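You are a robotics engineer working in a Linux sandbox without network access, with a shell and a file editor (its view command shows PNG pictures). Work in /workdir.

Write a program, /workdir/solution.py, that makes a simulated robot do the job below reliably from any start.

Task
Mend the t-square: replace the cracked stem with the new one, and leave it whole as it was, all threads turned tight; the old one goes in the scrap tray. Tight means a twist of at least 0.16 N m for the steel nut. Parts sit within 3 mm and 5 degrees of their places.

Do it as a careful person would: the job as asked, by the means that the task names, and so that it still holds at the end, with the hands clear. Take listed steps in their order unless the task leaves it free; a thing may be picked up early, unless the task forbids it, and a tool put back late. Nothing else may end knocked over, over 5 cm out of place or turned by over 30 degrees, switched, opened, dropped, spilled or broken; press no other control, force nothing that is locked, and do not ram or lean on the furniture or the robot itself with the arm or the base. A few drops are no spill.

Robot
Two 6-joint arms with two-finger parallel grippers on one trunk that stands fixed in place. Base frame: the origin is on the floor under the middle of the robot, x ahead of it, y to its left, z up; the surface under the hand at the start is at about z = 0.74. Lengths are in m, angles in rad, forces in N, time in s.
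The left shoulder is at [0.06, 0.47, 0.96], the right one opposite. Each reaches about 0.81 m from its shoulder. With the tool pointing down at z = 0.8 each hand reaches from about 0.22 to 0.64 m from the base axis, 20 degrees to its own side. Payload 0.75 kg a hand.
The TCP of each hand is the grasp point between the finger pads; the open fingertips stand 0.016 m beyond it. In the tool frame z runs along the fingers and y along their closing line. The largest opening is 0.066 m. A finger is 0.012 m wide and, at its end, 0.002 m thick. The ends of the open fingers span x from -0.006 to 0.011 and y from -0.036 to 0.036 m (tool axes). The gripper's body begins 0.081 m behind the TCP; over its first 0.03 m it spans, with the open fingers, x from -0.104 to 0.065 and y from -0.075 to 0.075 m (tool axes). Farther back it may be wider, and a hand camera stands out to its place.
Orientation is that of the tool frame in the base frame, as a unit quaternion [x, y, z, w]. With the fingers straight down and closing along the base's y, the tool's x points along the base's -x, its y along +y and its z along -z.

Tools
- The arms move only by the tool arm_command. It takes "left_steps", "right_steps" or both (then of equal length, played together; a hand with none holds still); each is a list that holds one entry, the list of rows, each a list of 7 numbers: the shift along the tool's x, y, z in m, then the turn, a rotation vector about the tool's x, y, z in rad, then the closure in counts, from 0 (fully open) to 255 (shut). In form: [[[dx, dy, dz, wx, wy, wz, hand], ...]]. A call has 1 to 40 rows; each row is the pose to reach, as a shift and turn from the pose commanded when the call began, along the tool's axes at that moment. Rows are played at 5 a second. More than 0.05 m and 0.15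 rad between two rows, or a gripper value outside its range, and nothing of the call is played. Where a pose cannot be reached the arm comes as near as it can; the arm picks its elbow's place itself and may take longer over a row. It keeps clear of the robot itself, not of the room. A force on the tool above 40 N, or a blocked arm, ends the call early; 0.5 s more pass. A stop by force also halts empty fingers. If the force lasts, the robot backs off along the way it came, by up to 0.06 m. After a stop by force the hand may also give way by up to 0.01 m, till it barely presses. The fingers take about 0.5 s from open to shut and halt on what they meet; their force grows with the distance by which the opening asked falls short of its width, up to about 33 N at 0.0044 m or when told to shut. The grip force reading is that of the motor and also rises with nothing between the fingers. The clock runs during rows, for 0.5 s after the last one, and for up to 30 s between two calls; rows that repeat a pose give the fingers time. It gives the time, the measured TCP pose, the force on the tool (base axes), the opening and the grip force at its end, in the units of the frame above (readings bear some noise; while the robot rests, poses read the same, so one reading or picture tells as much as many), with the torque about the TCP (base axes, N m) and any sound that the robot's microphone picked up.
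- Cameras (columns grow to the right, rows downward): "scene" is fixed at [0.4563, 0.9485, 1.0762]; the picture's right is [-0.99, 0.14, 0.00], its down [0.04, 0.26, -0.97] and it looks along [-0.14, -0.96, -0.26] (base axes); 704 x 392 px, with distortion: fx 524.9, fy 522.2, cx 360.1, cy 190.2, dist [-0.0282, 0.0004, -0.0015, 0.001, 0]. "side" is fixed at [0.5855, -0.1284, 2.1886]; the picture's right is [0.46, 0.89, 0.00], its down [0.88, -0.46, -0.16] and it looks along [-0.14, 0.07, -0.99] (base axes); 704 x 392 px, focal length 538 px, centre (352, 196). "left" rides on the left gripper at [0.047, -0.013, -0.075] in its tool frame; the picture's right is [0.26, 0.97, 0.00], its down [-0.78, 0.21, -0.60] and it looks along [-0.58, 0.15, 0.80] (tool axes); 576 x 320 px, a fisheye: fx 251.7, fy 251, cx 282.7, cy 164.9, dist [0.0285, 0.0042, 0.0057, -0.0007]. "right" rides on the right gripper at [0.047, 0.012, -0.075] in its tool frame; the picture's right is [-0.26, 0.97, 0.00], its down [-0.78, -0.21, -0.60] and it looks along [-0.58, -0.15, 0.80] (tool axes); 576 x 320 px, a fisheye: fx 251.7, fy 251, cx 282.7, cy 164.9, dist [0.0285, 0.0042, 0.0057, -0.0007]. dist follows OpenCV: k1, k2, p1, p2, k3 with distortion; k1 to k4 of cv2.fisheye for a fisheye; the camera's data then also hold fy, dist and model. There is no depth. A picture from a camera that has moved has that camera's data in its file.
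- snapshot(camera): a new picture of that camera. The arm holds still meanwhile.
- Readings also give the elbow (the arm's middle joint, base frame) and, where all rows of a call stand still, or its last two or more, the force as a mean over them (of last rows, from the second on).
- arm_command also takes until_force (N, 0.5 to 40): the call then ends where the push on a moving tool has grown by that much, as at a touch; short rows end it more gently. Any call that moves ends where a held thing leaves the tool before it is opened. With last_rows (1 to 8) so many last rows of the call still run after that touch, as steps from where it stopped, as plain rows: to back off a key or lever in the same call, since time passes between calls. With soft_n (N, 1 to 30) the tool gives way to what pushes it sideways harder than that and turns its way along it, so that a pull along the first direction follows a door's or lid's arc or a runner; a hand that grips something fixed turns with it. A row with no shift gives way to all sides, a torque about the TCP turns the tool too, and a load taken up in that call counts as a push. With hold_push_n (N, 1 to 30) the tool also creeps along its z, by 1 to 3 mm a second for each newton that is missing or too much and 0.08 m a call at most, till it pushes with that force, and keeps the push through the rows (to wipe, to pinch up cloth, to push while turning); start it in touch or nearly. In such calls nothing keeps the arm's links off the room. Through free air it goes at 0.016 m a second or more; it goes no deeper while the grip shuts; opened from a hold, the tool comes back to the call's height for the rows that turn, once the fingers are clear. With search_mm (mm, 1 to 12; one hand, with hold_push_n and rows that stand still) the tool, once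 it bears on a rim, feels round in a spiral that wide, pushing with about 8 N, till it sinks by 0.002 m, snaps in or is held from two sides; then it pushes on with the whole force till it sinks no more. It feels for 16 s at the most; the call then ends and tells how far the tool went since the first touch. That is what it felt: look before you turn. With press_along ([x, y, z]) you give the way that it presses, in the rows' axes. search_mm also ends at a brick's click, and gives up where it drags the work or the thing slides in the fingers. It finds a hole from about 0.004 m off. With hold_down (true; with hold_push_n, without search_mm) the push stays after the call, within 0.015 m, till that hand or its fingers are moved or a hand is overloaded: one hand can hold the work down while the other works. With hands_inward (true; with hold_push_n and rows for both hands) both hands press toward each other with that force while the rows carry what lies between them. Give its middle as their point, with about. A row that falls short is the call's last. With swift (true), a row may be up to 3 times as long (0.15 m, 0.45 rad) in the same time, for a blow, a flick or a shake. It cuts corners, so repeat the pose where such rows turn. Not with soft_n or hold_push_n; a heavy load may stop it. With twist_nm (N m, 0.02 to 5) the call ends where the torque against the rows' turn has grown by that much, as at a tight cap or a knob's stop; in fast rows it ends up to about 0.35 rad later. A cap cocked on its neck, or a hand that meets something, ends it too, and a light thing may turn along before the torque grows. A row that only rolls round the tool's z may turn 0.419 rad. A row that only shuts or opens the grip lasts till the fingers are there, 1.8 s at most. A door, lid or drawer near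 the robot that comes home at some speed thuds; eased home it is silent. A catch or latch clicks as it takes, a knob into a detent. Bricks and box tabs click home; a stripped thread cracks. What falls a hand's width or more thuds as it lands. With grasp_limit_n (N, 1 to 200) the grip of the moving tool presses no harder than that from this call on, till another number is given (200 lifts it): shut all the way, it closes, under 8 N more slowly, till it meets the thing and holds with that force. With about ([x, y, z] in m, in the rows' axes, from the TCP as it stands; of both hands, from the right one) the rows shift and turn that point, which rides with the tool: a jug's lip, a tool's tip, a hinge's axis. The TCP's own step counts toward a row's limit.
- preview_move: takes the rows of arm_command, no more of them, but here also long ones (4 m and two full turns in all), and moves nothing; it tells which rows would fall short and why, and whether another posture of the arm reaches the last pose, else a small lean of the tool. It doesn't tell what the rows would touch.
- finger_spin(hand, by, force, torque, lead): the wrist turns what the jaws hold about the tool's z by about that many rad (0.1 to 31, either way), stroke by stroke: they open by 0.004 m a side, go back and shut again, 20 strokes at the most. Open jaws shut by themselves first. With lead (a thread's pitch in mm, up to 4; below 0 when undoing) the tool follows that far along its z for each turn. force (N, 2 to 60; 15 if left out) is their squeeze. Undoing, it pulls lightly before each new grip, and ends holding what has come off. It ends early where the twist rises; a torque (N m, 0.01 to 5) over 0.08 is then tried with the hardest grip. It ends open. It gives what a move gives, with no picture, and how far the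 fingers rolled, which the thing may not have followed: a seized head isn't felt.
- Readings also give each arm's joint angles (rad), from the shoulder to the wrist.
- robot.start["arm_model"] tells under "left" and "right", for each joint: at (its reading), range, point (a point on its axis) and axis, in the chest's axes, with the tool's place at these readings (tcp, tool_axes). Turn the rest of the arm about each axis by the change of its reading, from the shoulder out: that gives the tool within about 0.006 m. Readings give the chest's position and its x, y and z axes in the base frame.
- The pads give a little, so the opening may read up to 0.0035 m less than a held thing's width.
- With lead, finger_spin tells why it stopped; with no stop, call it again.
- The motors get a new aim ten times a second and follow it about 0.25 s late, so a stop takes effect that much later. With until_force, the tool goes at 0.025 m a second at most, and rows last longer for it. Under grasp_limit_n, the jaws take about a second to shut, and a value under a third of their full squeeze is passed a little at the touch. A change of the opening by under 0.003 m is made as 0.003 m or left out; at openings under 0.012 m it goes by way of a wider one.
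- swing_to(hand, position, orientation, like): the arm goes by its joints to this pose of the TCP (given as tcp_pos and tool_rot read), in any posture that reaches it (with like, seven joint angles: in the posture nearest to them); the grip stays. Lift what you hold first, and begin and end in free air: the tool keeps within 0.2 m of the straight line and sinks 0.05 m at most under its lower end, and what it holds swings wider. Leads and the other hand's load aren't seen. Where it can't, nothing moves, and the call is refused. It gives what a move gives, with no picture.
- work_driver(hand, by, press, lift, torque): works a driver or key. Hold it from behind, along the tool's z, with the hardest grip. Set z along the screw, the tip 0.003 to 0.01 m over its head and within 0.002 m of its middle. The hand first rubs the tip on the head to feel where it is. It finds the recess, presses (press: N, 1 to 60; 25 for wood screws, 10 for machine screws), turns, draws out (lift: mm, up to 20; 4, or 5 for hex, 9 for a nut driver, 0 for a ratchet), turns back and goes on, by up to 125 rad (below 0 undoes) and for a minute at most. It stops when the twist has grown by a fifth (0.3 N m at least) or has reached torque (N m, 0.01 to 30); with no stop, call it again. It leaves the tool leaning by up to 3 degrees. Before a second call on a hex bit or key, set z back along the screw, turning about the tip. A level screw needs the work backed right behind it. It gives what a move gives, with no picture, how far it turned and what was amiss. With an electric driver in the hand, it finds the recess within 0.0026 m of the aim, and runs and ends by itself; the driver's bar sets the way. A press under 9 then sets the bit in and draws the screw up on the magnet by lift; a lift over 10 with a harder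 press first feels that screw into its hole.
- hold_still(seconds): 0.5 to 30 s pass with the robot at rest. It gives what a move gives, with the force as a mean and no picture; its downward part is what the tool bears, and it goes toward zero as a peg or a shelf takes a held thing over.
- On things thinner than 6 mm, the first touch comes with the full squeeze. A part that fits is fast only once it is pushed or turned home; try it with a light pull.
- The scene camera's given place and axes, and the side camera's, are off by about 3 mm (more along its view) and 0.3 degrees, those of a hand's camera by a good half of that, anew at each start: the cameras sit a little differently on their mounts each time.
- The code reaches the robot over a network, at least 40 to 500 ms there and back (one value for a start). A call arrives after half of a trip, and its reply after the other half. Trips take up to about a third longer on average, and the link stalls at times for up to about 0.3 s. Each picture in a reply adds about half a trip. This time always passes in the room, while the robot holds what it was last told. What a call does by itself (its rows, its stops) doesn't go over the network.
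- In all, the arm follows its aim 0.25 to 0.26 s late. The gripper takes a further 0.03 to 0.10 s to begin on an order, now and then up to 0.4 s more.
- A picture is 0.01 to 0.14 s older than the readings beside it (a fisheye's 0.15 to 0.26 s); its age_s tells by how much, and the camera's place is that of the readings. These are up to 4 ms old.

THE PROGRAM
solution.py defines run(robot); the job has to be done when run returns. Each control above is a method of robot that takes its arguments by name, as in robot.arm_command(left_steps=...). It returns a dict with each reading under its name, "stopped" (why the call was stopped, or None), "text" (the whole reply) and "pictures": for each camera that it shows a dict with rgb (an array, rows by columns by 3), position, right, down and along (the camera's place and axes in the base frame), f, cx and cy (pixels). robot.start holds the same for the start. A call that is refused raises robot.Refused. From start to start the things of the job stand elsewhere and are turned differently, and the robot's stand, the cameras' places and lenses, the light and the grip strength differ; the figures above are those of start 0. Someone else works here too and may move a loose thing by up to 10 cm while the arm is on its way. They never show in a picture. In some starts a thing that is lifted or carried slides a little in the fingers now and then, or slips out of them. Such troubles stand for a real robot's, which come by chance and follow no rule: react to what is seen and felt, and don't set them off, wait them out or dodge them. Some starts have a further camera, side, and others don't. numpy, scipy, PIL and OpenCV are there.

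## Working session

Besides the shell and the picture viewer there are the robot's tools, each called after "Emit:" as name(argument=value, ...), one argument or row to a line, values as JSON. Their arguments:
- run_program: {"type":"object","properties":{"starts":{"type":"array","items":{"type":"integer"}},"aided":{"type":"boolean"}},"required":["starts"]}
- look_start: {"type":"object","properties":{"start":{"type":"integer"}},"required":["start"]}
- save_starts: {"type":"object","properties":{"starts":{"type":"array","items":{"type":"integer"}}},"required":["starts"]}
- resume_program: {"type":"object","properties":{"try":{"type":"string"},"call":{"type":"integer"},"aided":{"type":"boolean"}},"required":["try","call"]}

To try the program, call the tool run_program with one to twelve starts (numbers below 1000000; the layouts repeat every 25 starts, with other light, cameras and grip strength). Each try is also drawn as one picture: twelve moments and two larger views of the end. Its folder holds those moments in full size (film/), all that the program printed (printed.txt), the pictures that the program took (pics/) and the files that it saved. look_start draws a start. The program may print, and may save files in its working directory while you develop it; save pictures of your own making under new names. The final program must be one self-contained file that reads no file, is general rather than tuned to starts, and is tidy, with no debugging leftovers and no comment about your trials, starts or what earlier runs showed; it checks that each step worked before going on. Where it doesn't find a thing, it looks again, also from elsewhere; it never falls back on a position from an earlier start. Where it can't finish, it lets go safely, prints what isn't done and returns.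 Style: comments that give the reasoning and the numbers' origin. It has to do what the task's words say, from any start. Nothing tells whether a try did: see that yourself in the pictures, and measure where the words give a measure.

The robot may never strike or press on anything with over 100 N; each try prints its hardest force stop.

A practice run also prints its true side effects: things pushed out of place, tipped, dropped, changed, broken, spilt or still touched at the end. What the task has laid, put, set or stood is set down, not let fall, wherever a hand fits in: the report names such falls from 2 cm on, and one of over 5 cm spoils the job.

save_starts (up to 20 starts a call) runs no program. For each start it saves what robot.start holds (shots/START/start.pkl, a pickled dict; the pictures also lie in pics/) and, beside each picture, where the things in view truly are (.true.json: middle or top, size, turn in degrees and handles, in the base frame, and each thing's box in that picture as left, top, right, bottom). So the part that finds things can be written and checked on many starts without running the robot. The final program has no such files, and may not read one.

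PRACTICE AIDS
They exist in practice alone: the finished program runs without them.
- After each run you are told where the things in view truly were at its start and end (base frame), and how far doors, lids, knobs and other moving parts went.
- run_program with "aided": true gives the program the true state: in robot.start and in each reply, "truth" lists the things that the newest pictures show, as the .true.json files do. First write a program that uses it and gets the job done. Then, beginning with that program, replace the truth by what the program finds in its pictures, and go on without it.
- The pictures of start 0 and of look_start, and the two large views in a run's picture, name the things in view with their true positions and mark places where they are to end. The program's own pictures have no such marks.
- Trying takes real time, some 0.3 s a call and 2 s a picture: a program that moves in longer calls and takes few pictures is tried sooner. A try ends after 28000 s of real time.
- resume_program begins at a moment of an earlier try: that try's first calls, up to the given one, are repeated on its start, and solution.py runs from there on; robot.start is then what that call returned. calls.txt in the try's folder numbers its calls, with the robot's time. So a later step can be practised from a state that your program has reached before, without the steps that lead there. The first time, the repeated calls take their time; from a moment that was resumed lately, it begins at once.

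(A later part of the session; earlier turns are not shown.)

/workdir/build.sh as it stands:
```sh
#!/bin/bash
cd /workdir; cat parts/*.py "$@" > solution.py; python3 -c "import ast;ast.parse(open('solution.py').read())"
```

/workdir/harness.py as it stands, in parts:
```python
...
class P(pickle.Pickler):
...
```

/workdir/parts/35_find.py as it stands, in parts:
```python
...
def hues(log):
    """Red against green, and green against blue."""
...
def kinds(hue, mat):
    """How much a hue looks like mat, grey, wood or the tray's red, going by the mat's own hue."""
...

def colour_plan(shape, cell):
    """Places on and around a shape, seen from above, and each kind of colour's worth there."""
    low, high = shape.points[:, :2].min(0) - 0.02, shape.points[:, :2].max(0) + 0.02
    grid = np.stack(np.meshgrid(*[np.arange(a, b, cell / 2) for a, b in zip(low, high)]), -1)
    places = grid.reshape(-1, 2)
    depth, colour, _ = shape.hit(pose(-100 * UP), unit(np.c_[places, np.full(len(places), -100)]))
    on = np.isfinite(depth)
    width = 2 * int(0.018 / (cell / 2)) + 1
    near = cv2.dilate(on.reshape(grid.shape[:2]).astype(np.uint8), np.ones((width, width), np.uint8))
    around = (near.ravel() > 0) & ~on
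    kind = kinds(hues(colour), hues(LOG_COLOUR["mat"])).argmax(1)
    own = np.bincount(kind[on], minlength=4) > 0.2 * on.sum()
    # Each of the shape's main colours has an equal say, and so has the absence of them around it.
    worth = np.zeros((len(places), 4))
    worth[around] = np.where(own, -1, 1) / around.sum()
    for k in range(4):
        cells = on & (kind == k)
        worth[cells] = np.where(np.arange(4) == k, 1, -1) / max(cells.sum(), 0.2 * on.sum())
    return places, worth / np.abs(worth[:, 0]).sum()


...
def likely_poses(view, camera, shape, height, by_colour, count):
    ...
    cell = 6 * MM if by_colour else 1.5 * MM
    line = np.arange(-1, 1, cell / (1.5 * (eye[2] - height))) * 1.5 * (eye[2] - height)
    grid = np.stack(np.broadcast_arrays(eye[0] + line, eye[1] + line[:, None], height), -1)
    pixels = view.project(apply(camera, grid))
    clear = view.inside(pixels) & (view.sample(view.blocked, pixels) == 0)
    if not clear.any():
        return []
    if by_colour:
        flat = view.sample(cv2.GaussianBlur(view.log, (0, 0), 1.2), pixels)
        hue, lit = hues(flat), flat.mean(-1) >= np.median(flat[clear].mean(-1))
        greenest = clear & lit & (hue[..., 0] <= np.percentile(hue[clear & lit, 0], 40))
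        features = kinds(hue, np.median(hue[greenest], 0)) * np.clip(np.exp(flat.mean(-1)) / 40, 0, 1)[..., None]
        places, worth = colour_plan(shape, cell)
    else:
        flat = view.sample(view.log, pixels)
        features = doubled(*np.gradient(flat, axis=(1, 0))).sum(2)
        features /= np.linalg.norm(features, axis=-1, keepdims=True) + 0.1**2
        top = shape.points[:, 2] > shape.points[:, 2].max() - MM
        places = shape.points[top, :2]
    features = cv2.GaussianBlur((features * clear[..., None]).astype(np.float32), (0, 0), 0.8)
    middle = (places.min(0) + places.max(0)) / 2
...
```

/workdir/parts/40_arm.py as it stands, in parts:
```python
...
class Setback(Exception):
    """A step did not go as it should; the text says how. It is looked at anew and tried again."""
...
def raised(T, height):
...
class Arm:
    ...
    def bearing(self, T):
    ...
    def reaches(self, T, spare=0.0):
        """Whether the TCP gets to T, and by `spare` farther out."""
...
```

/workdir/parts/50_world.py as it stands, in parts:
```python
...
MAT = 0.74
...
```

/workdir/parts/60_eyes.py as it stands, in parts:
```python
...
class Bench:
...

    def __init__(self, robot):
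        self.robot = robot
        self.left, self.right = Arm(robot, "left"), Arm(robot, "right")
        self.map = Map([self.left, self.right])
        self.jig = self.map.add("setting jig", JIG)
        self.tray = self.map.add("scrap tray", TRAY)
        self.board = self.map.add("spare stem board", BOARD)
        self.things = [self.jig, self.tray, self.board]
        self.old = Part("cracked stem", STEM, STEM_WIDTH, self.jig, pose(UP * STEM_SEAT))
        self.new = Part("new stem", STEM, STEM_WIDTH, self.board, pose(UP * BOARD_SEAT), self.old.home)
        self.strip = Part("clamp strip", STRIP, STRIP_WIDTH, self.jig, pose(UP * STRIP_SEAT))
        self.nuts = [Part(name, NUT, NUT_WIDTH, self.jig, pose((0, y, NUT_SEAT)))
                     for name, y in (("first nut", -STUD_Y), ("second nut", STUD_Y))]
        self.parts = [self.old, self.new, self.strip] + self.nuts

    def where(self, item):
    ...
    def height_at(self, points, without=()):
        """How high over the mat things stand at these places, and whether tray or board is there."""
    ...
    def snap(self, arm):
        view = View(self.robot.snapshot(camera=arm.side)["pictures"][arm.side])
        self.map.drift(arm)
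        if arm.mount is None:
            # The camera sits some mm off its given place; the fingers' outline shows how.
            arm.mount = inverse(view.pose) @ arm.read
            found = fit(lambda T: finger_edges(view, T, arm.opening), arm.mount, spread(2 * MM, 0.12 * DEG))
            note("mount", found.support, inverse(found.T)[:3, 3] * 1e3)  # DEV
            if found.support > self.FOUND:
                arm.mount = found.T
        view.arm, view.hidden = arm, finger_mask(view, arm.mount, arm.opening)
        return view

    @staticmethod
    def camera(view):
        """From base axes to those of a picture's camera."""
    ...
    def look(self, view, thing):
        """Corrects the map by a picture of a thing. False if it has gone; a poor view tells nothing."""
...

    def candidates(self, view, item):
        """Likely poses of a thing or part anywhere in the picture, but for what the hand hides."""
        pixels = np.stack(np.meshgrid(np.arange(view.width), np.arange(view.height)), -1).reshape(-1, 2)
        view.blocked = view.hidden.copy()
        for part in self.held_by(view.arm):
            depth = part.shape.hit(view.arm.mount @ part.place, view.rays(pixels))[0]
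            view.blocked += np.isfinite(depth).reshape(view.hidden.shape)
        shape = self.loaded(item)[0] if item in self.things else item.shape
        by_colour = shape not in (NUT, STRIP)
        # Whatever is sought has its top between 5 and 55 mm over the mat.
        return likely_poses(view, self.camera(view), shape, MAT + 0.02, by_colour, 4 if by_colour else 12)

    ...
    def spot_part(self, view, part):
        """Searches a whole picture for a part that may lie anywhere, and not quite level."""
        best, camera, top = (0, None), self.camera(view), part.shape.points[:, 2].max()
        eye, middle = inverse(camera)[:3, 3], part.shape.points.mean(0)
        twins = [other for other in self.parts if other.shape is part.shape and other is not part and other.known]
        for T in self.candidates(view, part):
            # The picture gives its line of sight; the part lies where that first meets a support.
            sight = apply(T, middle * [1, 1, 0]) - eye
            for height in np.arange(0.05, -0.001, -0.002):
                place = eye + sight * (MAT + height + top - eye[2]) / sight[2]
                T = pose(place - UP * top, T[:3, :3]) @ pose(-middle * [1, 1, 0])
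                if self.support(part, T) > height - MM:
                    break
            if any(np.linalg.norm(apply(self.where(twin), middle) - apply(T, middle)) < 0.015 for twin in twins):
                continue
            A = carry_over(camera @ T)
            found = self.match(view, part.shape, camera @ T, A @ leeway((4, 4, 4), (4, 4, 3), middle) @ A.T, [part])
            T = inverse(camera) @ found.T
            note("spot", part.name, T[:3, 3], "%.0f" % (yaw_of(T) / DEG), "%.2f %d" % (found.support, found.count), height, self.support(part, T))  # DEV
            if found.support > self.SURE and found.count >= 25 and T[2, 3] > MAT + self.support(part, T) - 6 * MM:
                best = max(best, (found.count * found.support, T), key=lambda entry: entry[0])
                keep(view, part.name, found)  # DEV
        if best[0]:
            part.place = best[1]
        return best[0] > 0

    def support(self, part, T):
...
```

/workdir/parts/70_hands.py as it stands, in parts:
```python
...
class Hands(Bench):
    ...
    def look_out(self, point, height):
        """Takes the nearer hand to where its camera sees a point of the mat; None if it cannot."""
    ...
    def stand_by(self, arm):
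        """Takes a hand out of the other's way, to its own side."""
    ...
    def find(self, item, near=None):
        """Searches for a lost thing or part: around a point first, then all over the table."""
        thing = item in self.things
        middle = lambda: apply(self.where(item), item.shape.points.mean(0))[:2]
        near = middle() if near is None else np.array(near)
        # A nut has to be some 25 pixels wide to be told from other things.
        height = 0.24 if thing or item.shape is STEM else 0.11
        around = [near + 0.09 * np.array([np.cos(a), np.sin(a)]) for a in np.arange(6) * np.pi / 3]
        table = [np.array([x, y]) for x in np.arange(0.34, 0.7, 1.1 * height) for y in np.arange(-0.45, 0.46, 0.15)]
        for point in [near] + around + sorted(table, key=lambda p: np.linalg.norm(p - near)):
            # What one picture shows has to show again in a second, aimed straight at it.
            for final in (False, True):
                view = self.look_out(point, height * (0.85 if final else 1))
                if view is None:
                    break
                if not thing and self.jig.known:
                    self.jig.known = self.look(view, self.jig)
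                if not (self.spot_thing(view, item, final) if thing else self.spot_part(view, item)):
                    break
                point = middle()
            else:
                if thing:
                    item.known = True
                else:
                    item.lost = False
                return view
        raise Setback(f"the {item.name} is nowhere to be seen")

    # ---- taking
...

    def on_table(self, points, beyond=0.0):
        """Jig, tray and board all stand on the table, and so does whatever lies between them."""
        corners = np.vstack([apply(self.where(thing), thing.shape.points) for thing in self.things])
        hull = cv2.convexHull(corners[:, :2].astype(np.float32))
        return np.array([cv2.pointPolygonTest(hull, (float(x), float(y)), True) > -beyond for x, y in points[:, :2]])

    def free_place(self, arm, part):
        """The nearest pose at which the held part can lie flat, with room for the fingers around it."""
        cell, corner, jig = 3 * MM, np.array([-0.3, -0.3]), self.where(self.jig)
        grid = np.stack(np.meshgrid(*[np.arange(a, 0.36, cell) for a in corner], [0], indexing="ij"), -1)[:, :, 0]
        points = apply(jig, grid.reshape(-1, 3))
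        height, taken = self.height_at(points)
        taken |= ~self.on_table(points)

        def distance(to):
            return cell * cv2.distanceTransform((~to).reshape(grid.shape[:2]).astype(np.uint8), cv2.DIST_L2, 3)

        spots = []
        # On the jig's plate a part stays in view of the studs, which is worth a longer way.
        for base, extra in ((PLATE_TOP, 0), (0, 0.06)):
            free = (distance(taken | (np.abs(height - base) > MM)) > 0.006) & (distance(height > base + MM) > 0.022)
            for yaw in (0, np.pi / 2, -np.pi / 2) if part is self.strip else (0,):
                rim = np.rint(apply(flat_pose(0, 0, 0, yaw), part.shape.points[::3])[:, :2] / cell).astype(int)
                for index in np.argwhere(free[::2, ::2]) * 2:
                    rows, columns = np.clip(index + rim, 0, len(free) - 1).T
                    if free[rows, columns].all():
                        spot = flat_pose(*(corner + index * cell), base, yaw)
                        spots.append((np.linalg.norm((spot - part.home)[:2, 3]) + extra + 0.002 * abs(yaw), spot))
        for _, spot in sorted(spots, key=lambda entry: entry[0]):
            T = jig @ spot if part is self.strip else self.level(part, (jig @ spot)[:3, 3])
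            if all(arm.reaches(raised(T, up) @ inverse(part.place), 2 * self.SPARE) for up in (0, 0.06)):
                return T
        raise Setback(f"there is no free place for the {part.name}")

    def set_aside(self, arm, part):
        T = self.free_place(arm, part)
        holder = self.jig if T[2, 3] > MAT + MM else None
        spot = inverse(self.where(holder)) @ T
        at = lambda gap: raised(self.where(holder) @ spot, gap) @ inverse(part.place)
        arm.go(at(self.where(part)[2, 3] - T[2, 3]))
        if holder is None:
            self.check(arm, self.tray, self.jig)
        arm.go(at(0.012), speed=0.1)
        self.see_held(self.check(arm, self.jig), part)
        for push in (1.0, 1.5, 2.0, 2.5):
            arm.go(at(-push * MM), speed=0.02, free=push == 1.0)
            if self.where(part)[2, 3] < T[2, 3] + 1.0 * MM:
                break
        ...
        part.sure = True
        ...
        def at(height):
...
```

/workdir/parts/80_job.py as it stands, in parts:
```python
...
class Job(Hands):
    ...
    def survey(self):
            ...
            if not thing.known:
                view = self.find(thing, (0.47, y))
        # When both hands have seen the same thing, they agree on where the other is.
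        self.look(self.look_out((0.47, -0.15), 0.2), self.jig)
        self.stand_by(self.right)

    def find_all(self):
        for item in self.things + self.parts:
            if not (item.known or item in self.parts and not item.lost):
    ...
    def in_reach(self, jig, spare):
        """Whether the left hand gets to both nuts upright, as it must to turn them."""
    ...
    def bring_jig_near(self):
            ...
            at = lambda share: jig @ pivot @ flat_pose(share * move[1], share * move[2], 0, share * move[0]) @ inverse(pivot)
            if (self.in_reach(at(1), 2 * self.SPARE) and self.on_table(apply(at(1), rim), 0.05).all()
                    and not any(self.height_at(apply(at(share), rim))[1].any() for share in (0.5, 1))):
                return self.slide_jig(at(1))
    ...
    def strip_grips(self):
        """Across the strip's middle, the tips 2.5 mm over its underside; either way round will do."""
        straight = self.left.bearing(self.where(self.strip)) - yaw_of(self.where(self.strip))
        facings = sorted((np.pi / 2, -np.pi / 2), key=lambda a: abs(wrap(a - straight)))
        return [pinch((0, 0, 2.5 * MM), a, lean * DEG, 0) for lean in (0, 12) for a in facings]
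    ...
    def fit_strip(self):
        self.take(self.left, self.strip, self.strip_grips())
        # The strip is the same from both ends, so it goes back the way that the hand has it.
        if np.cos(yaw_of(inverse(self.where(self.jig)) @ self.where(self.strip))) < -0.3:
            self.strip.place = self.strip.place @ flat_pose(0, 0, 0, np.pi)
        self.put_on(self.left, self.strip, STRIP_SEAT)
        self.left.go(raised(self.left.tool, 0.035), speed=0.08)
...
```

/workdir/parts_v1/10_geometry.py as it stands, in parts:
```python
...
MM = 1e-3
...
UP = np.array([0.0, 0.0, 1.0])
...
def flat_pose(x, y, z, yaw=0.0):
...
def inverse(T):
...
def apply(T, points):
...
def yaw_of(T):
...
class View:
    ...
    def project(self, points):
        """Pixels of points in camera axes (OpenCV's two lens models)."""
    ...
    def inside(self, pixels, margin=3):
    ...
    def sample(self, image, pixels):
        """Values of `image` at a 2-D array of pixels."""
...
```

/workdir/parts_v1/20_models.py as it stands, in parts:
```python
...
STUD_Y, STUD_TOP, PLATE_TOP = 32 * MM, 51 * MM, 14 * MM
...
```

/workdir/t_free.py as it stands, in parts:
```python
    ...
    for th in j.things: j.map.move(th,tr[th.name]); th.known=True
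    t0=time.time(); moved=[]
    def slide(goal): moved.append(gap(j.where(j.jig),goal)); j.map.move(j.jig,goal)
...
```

View /workdir/v/a.png

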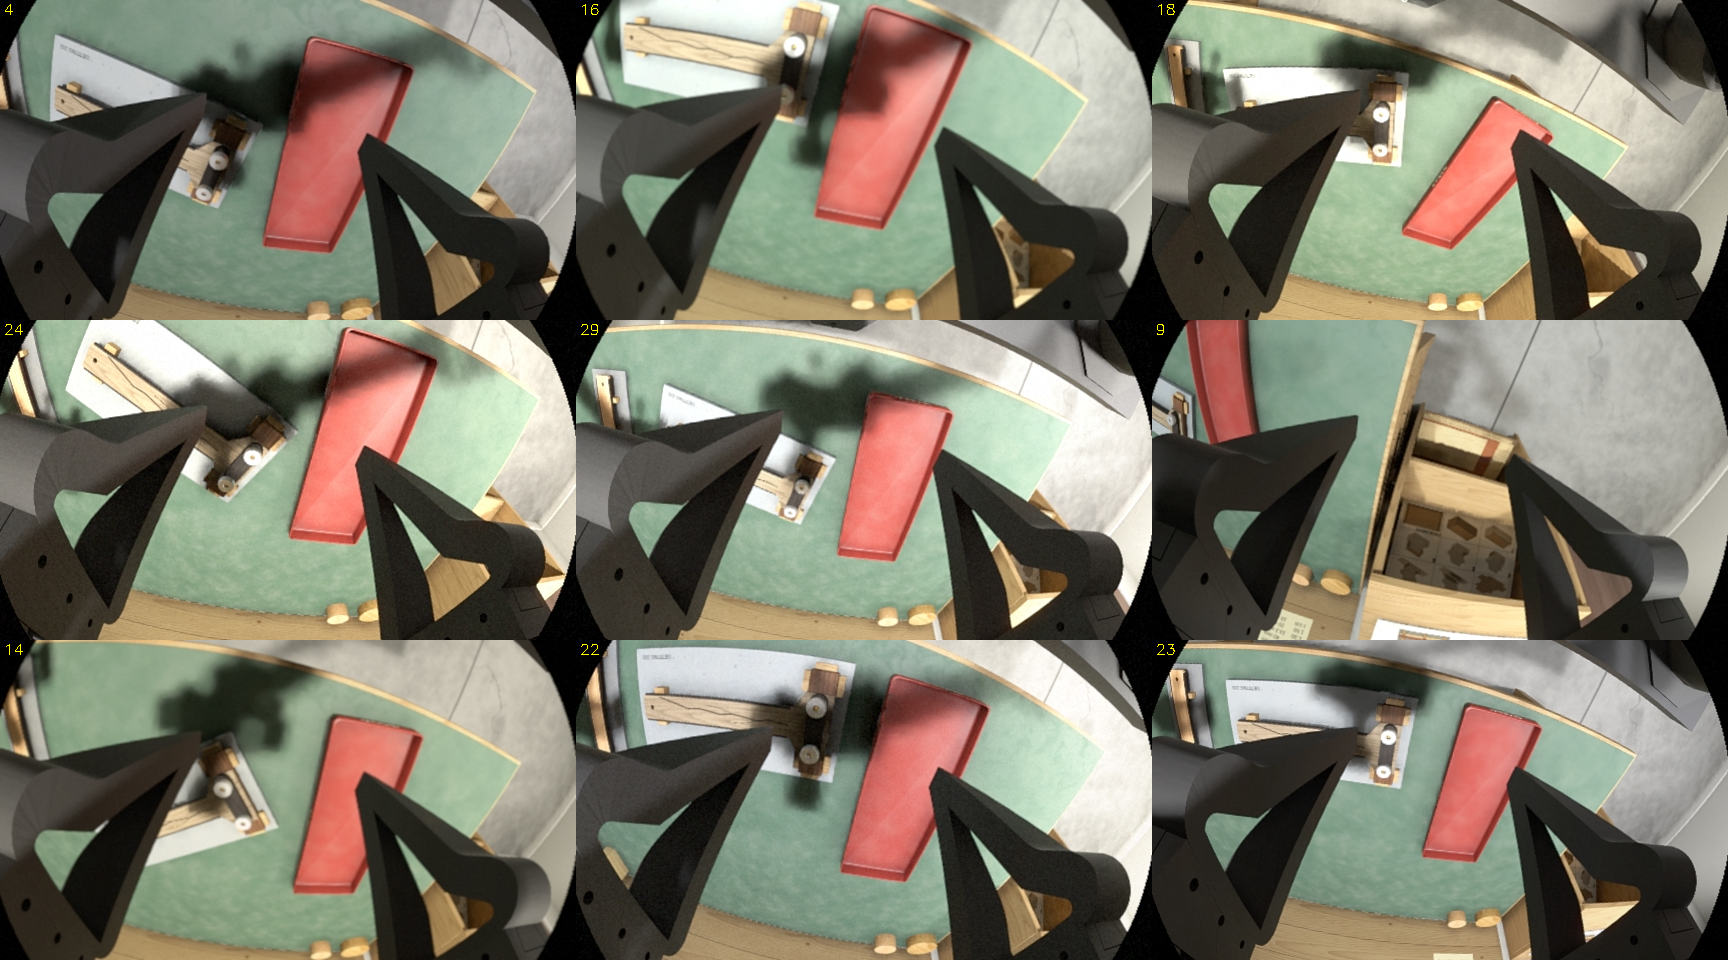

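```bash
cd /workdir && python3 - <<'E'
p='parts/35_find.py'; s=open(p).read()
old=s[s.index("        flat = view.sample(cv2.GaussianBlur(view.log"):s.index("        places, worth = colour_plan")]
s=s.replace(old,"        features = colours_at(view, pixels, clear)\n")
s=s.replace('''def colour_plan(''','''def colours_at(view, pixels, clear):
    """The kinds of colour at some pixels, fading out in the dark. Most `clear` ones show the mat."""
    flat = view.sample(cv2.GaussianBlur(view.log, (0, 0), 1.2), pixels)
    hue, grey = hues(flat), flat.mean(-1)
    lit = clear & (grey >= np.median(grey[clear]))
    greenest = lit & (hue[..., 0] <= np.percentile(hue[lit, 0], 40))
    return kinds(hue, np.median(hue[greenest], 0)) * np.clip(np.exp(grey) / 40, 0, 1)[..., None]


def colour_plan(''')
open(p,'w').write(s)

p='parts/60_eyes.py'; s=open(p).read()
s=s.replace('''    def __init__(self, robot):
        self.robot = robot
''','''    CELL = 3 * MM  # of the chart, which covers all that the left hand reaches
    CHART = np.stack(np.meshgrid(np.arange(0.2, 0.7, CELL), np.arange(-0.2, 0.65, CELL), [MAT], indexing="ij"), -1)[:, :, 0]

    def __init__(self, robot):
        self.robot = robot
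        self.bare = np.zeros(self.CHART.shape[:2], bool)
''')
s=s.replace('''    def candidates(self''','''    def chart(self, view):
        """Notes where a picture shows the bare mat: there is table, and nothing stands on it."""
        pixels = view.project(apply(self.camera(view), self.CHART))
        clear = view.inside(pixels) & (view.sample(view.hidden, pixels) == 0)
        self.bare |= clear & (colours_at(view, pixels, clear)[..., 0] > 0.6)

    def candidates(self''')
open(p,'w').write(s)

p='parts/70_hands.py'; s=open(p).read()
a=s.index("    def on_table("); b=s.index("    def set_aside")
s=s[:a]+'''    def free_place(self, arm, part):
        """The nearest pose at which the held part can lie flat, with room for the fingers around it."""
        height, taken = (a.reshape(self.bare.shape) for a in self.height_at(self.CHART.reshape(-1, 3)))
        unknown = ~self.bare & (height < MM)
        distance = lambda to: self.CELL * cv2.distanceTransform((~to).astype(np.uint8), cv2.DIST_L2, 3)
        home, spots = self.where(self.jig) @ part.home, []
        # On the jig's plate a part stays in view of the studs, which is worth a longer way.
        for base, extra in ((PLATE_TOP, 0), (0, 0.06)):
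            free = ((distance(taken | (np.abs(height - base) > MM)) > 0.006) & (distance(height > base + MM) > 0.022)
                    & ((distance(unknown) > 0.012) | (base > 0)))
            cells = np.argwhere(free[::2, ::2]) * 2
            for quarter in (0, 1, -1) if part is self.strip else (0,):
                yaw = yaw_of(self.where(part)) + quarter * np.pi / 2
                rim = np.rint(apply(flat_pose(0, 0, 0, yaw), part.shape.points[::3])[:, :2] / self.CELL).astype(int)
                rows, columns = np.clip(cells[:, None] + rim, 0, np.array(free.shape) - 1).T
                for place in self.CHART[tuple(cells[free[rows, columns].all(0)].T)]:
                    spots.append((np.linalg.norm((place - home[:3, 3])[:2]) + extra + 0.01 * abs(quarter), place + UP * base, yaw))
        too_far = np.inf
        for _, place, yaw in sorted(spots, key=lambda entry: entry[0]):
            T, out = flat_pose(*place, yaw), np.linalg.norm((place - arm.chain.shoulder)[:2])
            if out < too_far:
                if all(arm.reaches(raised(T, up) @ inverse(part.place), 2 * self.SPARE) for up in (0, 0.06)):
                    return T
                too_far = max(out, 0.55)
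        raise Setback(f"there is no free place for the {part.name}")

'''+s[b:]
open(p,'w').write(s)

p='parts/80_job.py'; s=open(p).read()
s=s.replace('''            if (self.in_reach(at(1), 2 * self.SPARE) and self.on_table(apply(at(1), rim), 0.05).all()
                    and not any(self.height_at(apply(at(share), rim))[1].any() for share in (0.5, 1))):''','''            if (self.in_reach(at(1), 2 * self.SPARE)
                    and not any(self.height_at(apply(at(share), rim))[1].any() for share in (0.5, 1))):''')
s=s.replace('''                view = self.find(thing, (0.47, y))
        # When both hands have seen the same thing, they agree on where the other is.
        self.look(self.look_out((0.47, -0.15), 0.2), self.jig)
        self.stand_by(self.right)
''','''                self.find(thing, (0.47, y))
        # Once both hands have seen the jig, each knows where the other is.
        for point in ((0.42, -0.15), (0.36, 0.35), (0.36, 0.1)):
            view = self.look_out(np.array(point), 0.24)
            self.look(view, self.jig)
            self.chart(view)
''')
open(p,'w').write(s)
p='parts/70_hands.py'; s=open(p).read()
s=s.replace("                return view\n        raise Setback(f\"the {item.name} is nowhere","                return\n        raise Setback(f\"the {item.name} is nowhere")
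open(p,'w').write(s)

s=open('t_free.py').read()
s=s.replace("    t0=time.time()","    P=j.CHART; j.bare=(P[...,0]>.29)&(P[...,1]<.58)&(cv2.dilate((j.height_at(P.reshape(-1,3))[0]>MM).reshape(j.bare.shape).astype(np.uint8),np.ones((7,7),np.uint8))==0)\n    t0=time.time()")
open('t_free.py','w').write(s)
E
python3 t_free.py
```

```text
0  | [ 63.27 -57.71  14.  ] 0 | [65.29 56.91 14.  ] 0 | [142.02 -62.86  14.  ] 90 lean 8 1.1s
1  | [ 63.22 -61.8   14.  ] 0 | [64.34 59.53 14.  ] 0 | [142.96 -68.77  14.  ] 90 lean 8 1.1s
2  | [-74.4  -32.42   0.  ] -0 | [-71.27  31.29   0.  ] 0 | [-117.71   17.75    0.  ] -0 lean 8 1.1s
3  | [ 64.12 -61.79  14.  ] 0 | [65.12 59.55 14.  ] 0 | [149.9  -57.15  14.  ] 90 lean 8 1.1s
4 [-67.02  23.13] 14 | [ 61.12 -55.88  14.  ] 0 | [   3.46 -123.93    0.  ] 0 | [  87.62 -127.      0.  ] 90 lean 8 4.2s
5  | [ 63.11 -55.24  14.  ] 0 | [111.08 -56.91  14.  ] 0 | [   6.63 -125.31    0.  ] 90 lean 8 1.1s
6 [-14.62  -1.02] 4 | [ 64.22 -58.41  14.  ] 0 | [111.33 -69.4   14.  ] -0 | [   8.96 -125.      0.  ] 90 lean 8 1.1s
7  | [ 64.27 -60.72  14.  ] 0 | [112.2  -58.21  14.  ] 0 | [   7.8  -129.77    0.  ] 90 lean 8 1.1s
8  | [ 62.91 -59.13  14.  ] -0 | [-70.5    9.71   0.  ] -0 | [-76.28 -73.66   0.  ] -0 lean 8 1.1s
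9  | [ 62.54 -56.55  14.  ] -0 | [-71.28  33.76   0.  ] 0 | [139.66 -68.24  14.  ] -90 lean 8 1.0s
10  | [ 63.25 -57.1   14.  ] -0 | [-70.71  24.84   0.  ] -0 | [  22.91 -127.01    0.  ] 90 lean 8 1.1s
11  | [ 63.26 -59.15  14.  ] 0 | [-70.05 -12.56   0.  ] -0 | [-74.33 -96.66   0.  ] 0 lean 8 1.1s
12  | [ 60.93 -55.96  14.  ] 0 | [107.08 -69.19  14.  ] 0 | [ -71.8  -105.29    0.  ] 0 lean 8 1.1s
13  | [ 63.21 -60.38  14.  ] -0 | [-73.54   1.25   0.  ] -0 | [-73.35 -83.61   0.  ] -0 lean 8 1.0s
14  | [-71.85 -24.16   0.  ] 0 | [-72.33  27.45   0.  ] 0 | [ -73.83 -110.67    0.  ] 0 lean 8 1.1s
15  | [ 62.29 -67.95  14.  ] 0 | [-71.53  22.36   0.  ] -0 | [142.33 -66.54  14.  ] -90 lean 8 1.0s
16  | [ 62. -60.  14.] 0 | [110. -60.  14.] 0 | [-250.    0.    0.] 0 lean 8 1.1s
17  | [ 63.9  -57.98  14.  ] 0 | [61.11 64.37 14.  ] 0 | [148.71 -60.75  14.  ] 90 lean 8 1.0s
18  | [ 64.15 -59.97  14.  ] 0 | [-71.2   20.54   0.  ] 0 | [-94.6  -54.11   0.  ] 0 lean 8 1.0s
19  | [ 65.   -55.67  14.  ] 0 | [65.03 58.48 14.  ] 0 | [143.84 -69.57  14.  ] 90 lean 8 1.0s
20  | [ 63.3  -56.73  14.  ] 0 | [   9.2  -124.28    0.  ] -0 | [ -64.61 -141.91    0.  ] 0 lean 8 1.2s
21  | [ 63.82 -58.17  14.  ] -0 | [62.29 59.7  14.  ] -0 | [143.86 -59.57  14.  ] -90 lean 8 1.1s
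22  | [ 62.21 -56.48  14.  ] -0 | [110.09 -59.83  14.  ] 0 | [ -9.03 128.94   0.  ] 90 lean 8 1.2s
23  | [ 65.19 -55.49  14.  ] -0 | [-68.86  23.64   0.  ] -0 | [-73.25 -60.25   0.  ] -0 lean 8 1.1s
24 [-70.    28.55] 18 | [ 64.   -57.96  14.  ] 0 | [108.82 -66.84  14.  ] -0 | [-250.29  -51.16    0.  ] -0 lean 8 4.0s
```

View /workdir/v/a.png

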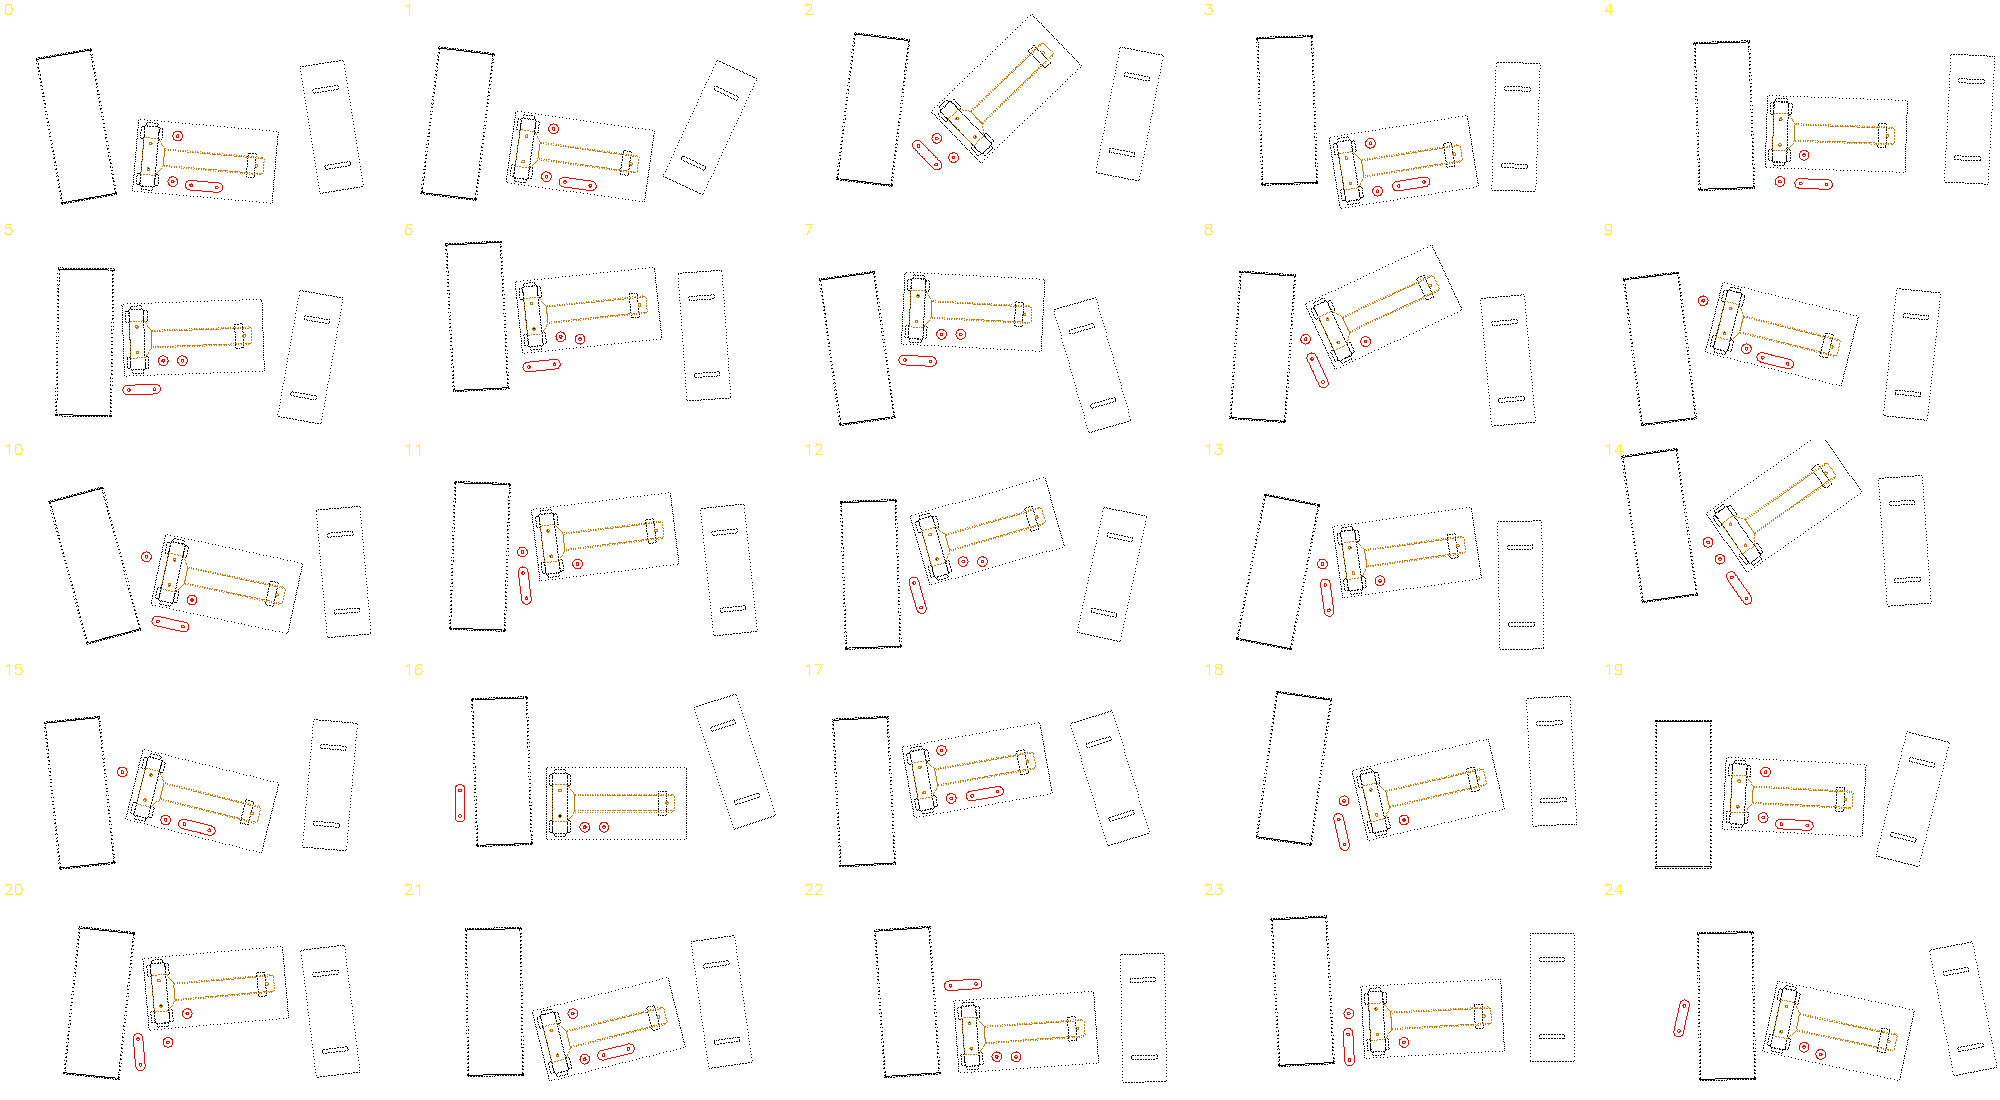

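```bash
cd /workdir && python3 - <<'E'
p='parts/80_job.py'; s=open(p).read()
s=s.replace('''        # The strip is the same from both ends, so it goes back the way that the hand has it.
        if np.cos(yaw_of(inverse(self.where(self.jig)) @ self.where(self.strip))) < -0.3:
            self.strip.place = self.strip.place @ flat_pose(0, 0, 0, np.pi)
''','')
s=s.replace('''        """Across the strip's middle, the tips 2.5 mm over its underside; either way round will do."""
        straight = self.left.bearing(self.where(self.strip)) - yaw_of(self.where(self.strip))
''','''        """Across the strip's middle, the tips 2.5 mm over its underside, the wrist least turned at the jig."""
        straight = self.left.bearing(self.where(self.jig)) - yaw_of(self.where(self.jig))
''')
open(p,'w').write(s)
p='parts/60_eyes.py'; s=open(p).read()
s=s.replace('''        if best[0]:
            part.place = best[1]
        return best[0] > 0
''','''        score, T = best
        if score:
            # The strip looks the same from both ends; it will have turned the lesser way.
            flipped = part is self.strip and T[:3, 0] @ part.place[:3, 0] < 0
            part.place = T @ flat_pose(0, 0, 0, np.pi * flipped)
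        return score > 0
''')
open(p,'w').write(s)
E
./build.sh harness.py
```

```text
(no output)
```

Emit:
run_program(
  starts=[54],
)

```text
start 54: the program ran to its end; ended at 508 s after 299 calls; force stops 0; side effects: none; picture: runs/016_start54/film.png
truly, at the start (base frame, m): setting jig middle [0.479, -0.089, 0.754], turned -106.0 degrees; walnut square head middle [0.517, 0.046, 0.772], turned -106.0 degrees; new stem middle [0.483, -0.404, 0.762], turned 177.0 degrees; clamp strip middle [0.517, 0.046, 0.777], turned -106.0 degrees; steel nut middle [0.486, 0.054, 0.787], turned -106.0 degrees; steel nut middle [0.547, 0.037, 0.787], turned -106.0 degrees; cracked stem middle [0.481, -0.083, 0.771], turned -106.0 degrees; scrap tray top [0.491, 0.209, 0.744], turned 2.0 degrees; scrap tray middle [0.491, 0.209, 0.755], turned 2.0 degrees; spare stem board middle [0.483, -0.404, 0.75], turned 177.0 degrees
truly, at the end (base frame, m): setting jig middle [0.472, -0.088, 0.754], turned -103.0 degrees; walnut square head middle [0.504, 0.048, 0.772], turned -103.0 degrees; new stem middle [0.483, -0.404, 0.762], turned 177.0 degrees; clamp strip middle [0.503, 0.048, 0.777], turned -104.0 degrees; steel nut middle [0.432, 0.002, 0.76], turned -133.0 degrees; steel nut middle [0.52, 0.014, 0.779], turned -127.0 degrees; cracked stem middle [0.473, -0.082, 0.771], turned -103.0 degrees; scrap tray top [0.491, 0.209, 0.744], turned 2.0 degrees; spare stem board middle [0.483, -0.404, 0.75], turned 177.0 degrees; scrap tray middle [0.491, 0.209, 0.755], turned 2.0 degrees
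setback: the setting jig is not where it was
setback: the second nut is not where it was
setback: the left hand cannot get at the second nut
setback: the left hand cannot get at the second nut
setback: the left hand cannot get at the second nut
setback: the left hand cannot get at the second nut
not done: take off the second nut; take off the clamp strip; lay the cracked stem in the scrap tray; fit the new stem; fit the clamp strip; screw the first nut tight; screw the second nut tight
```

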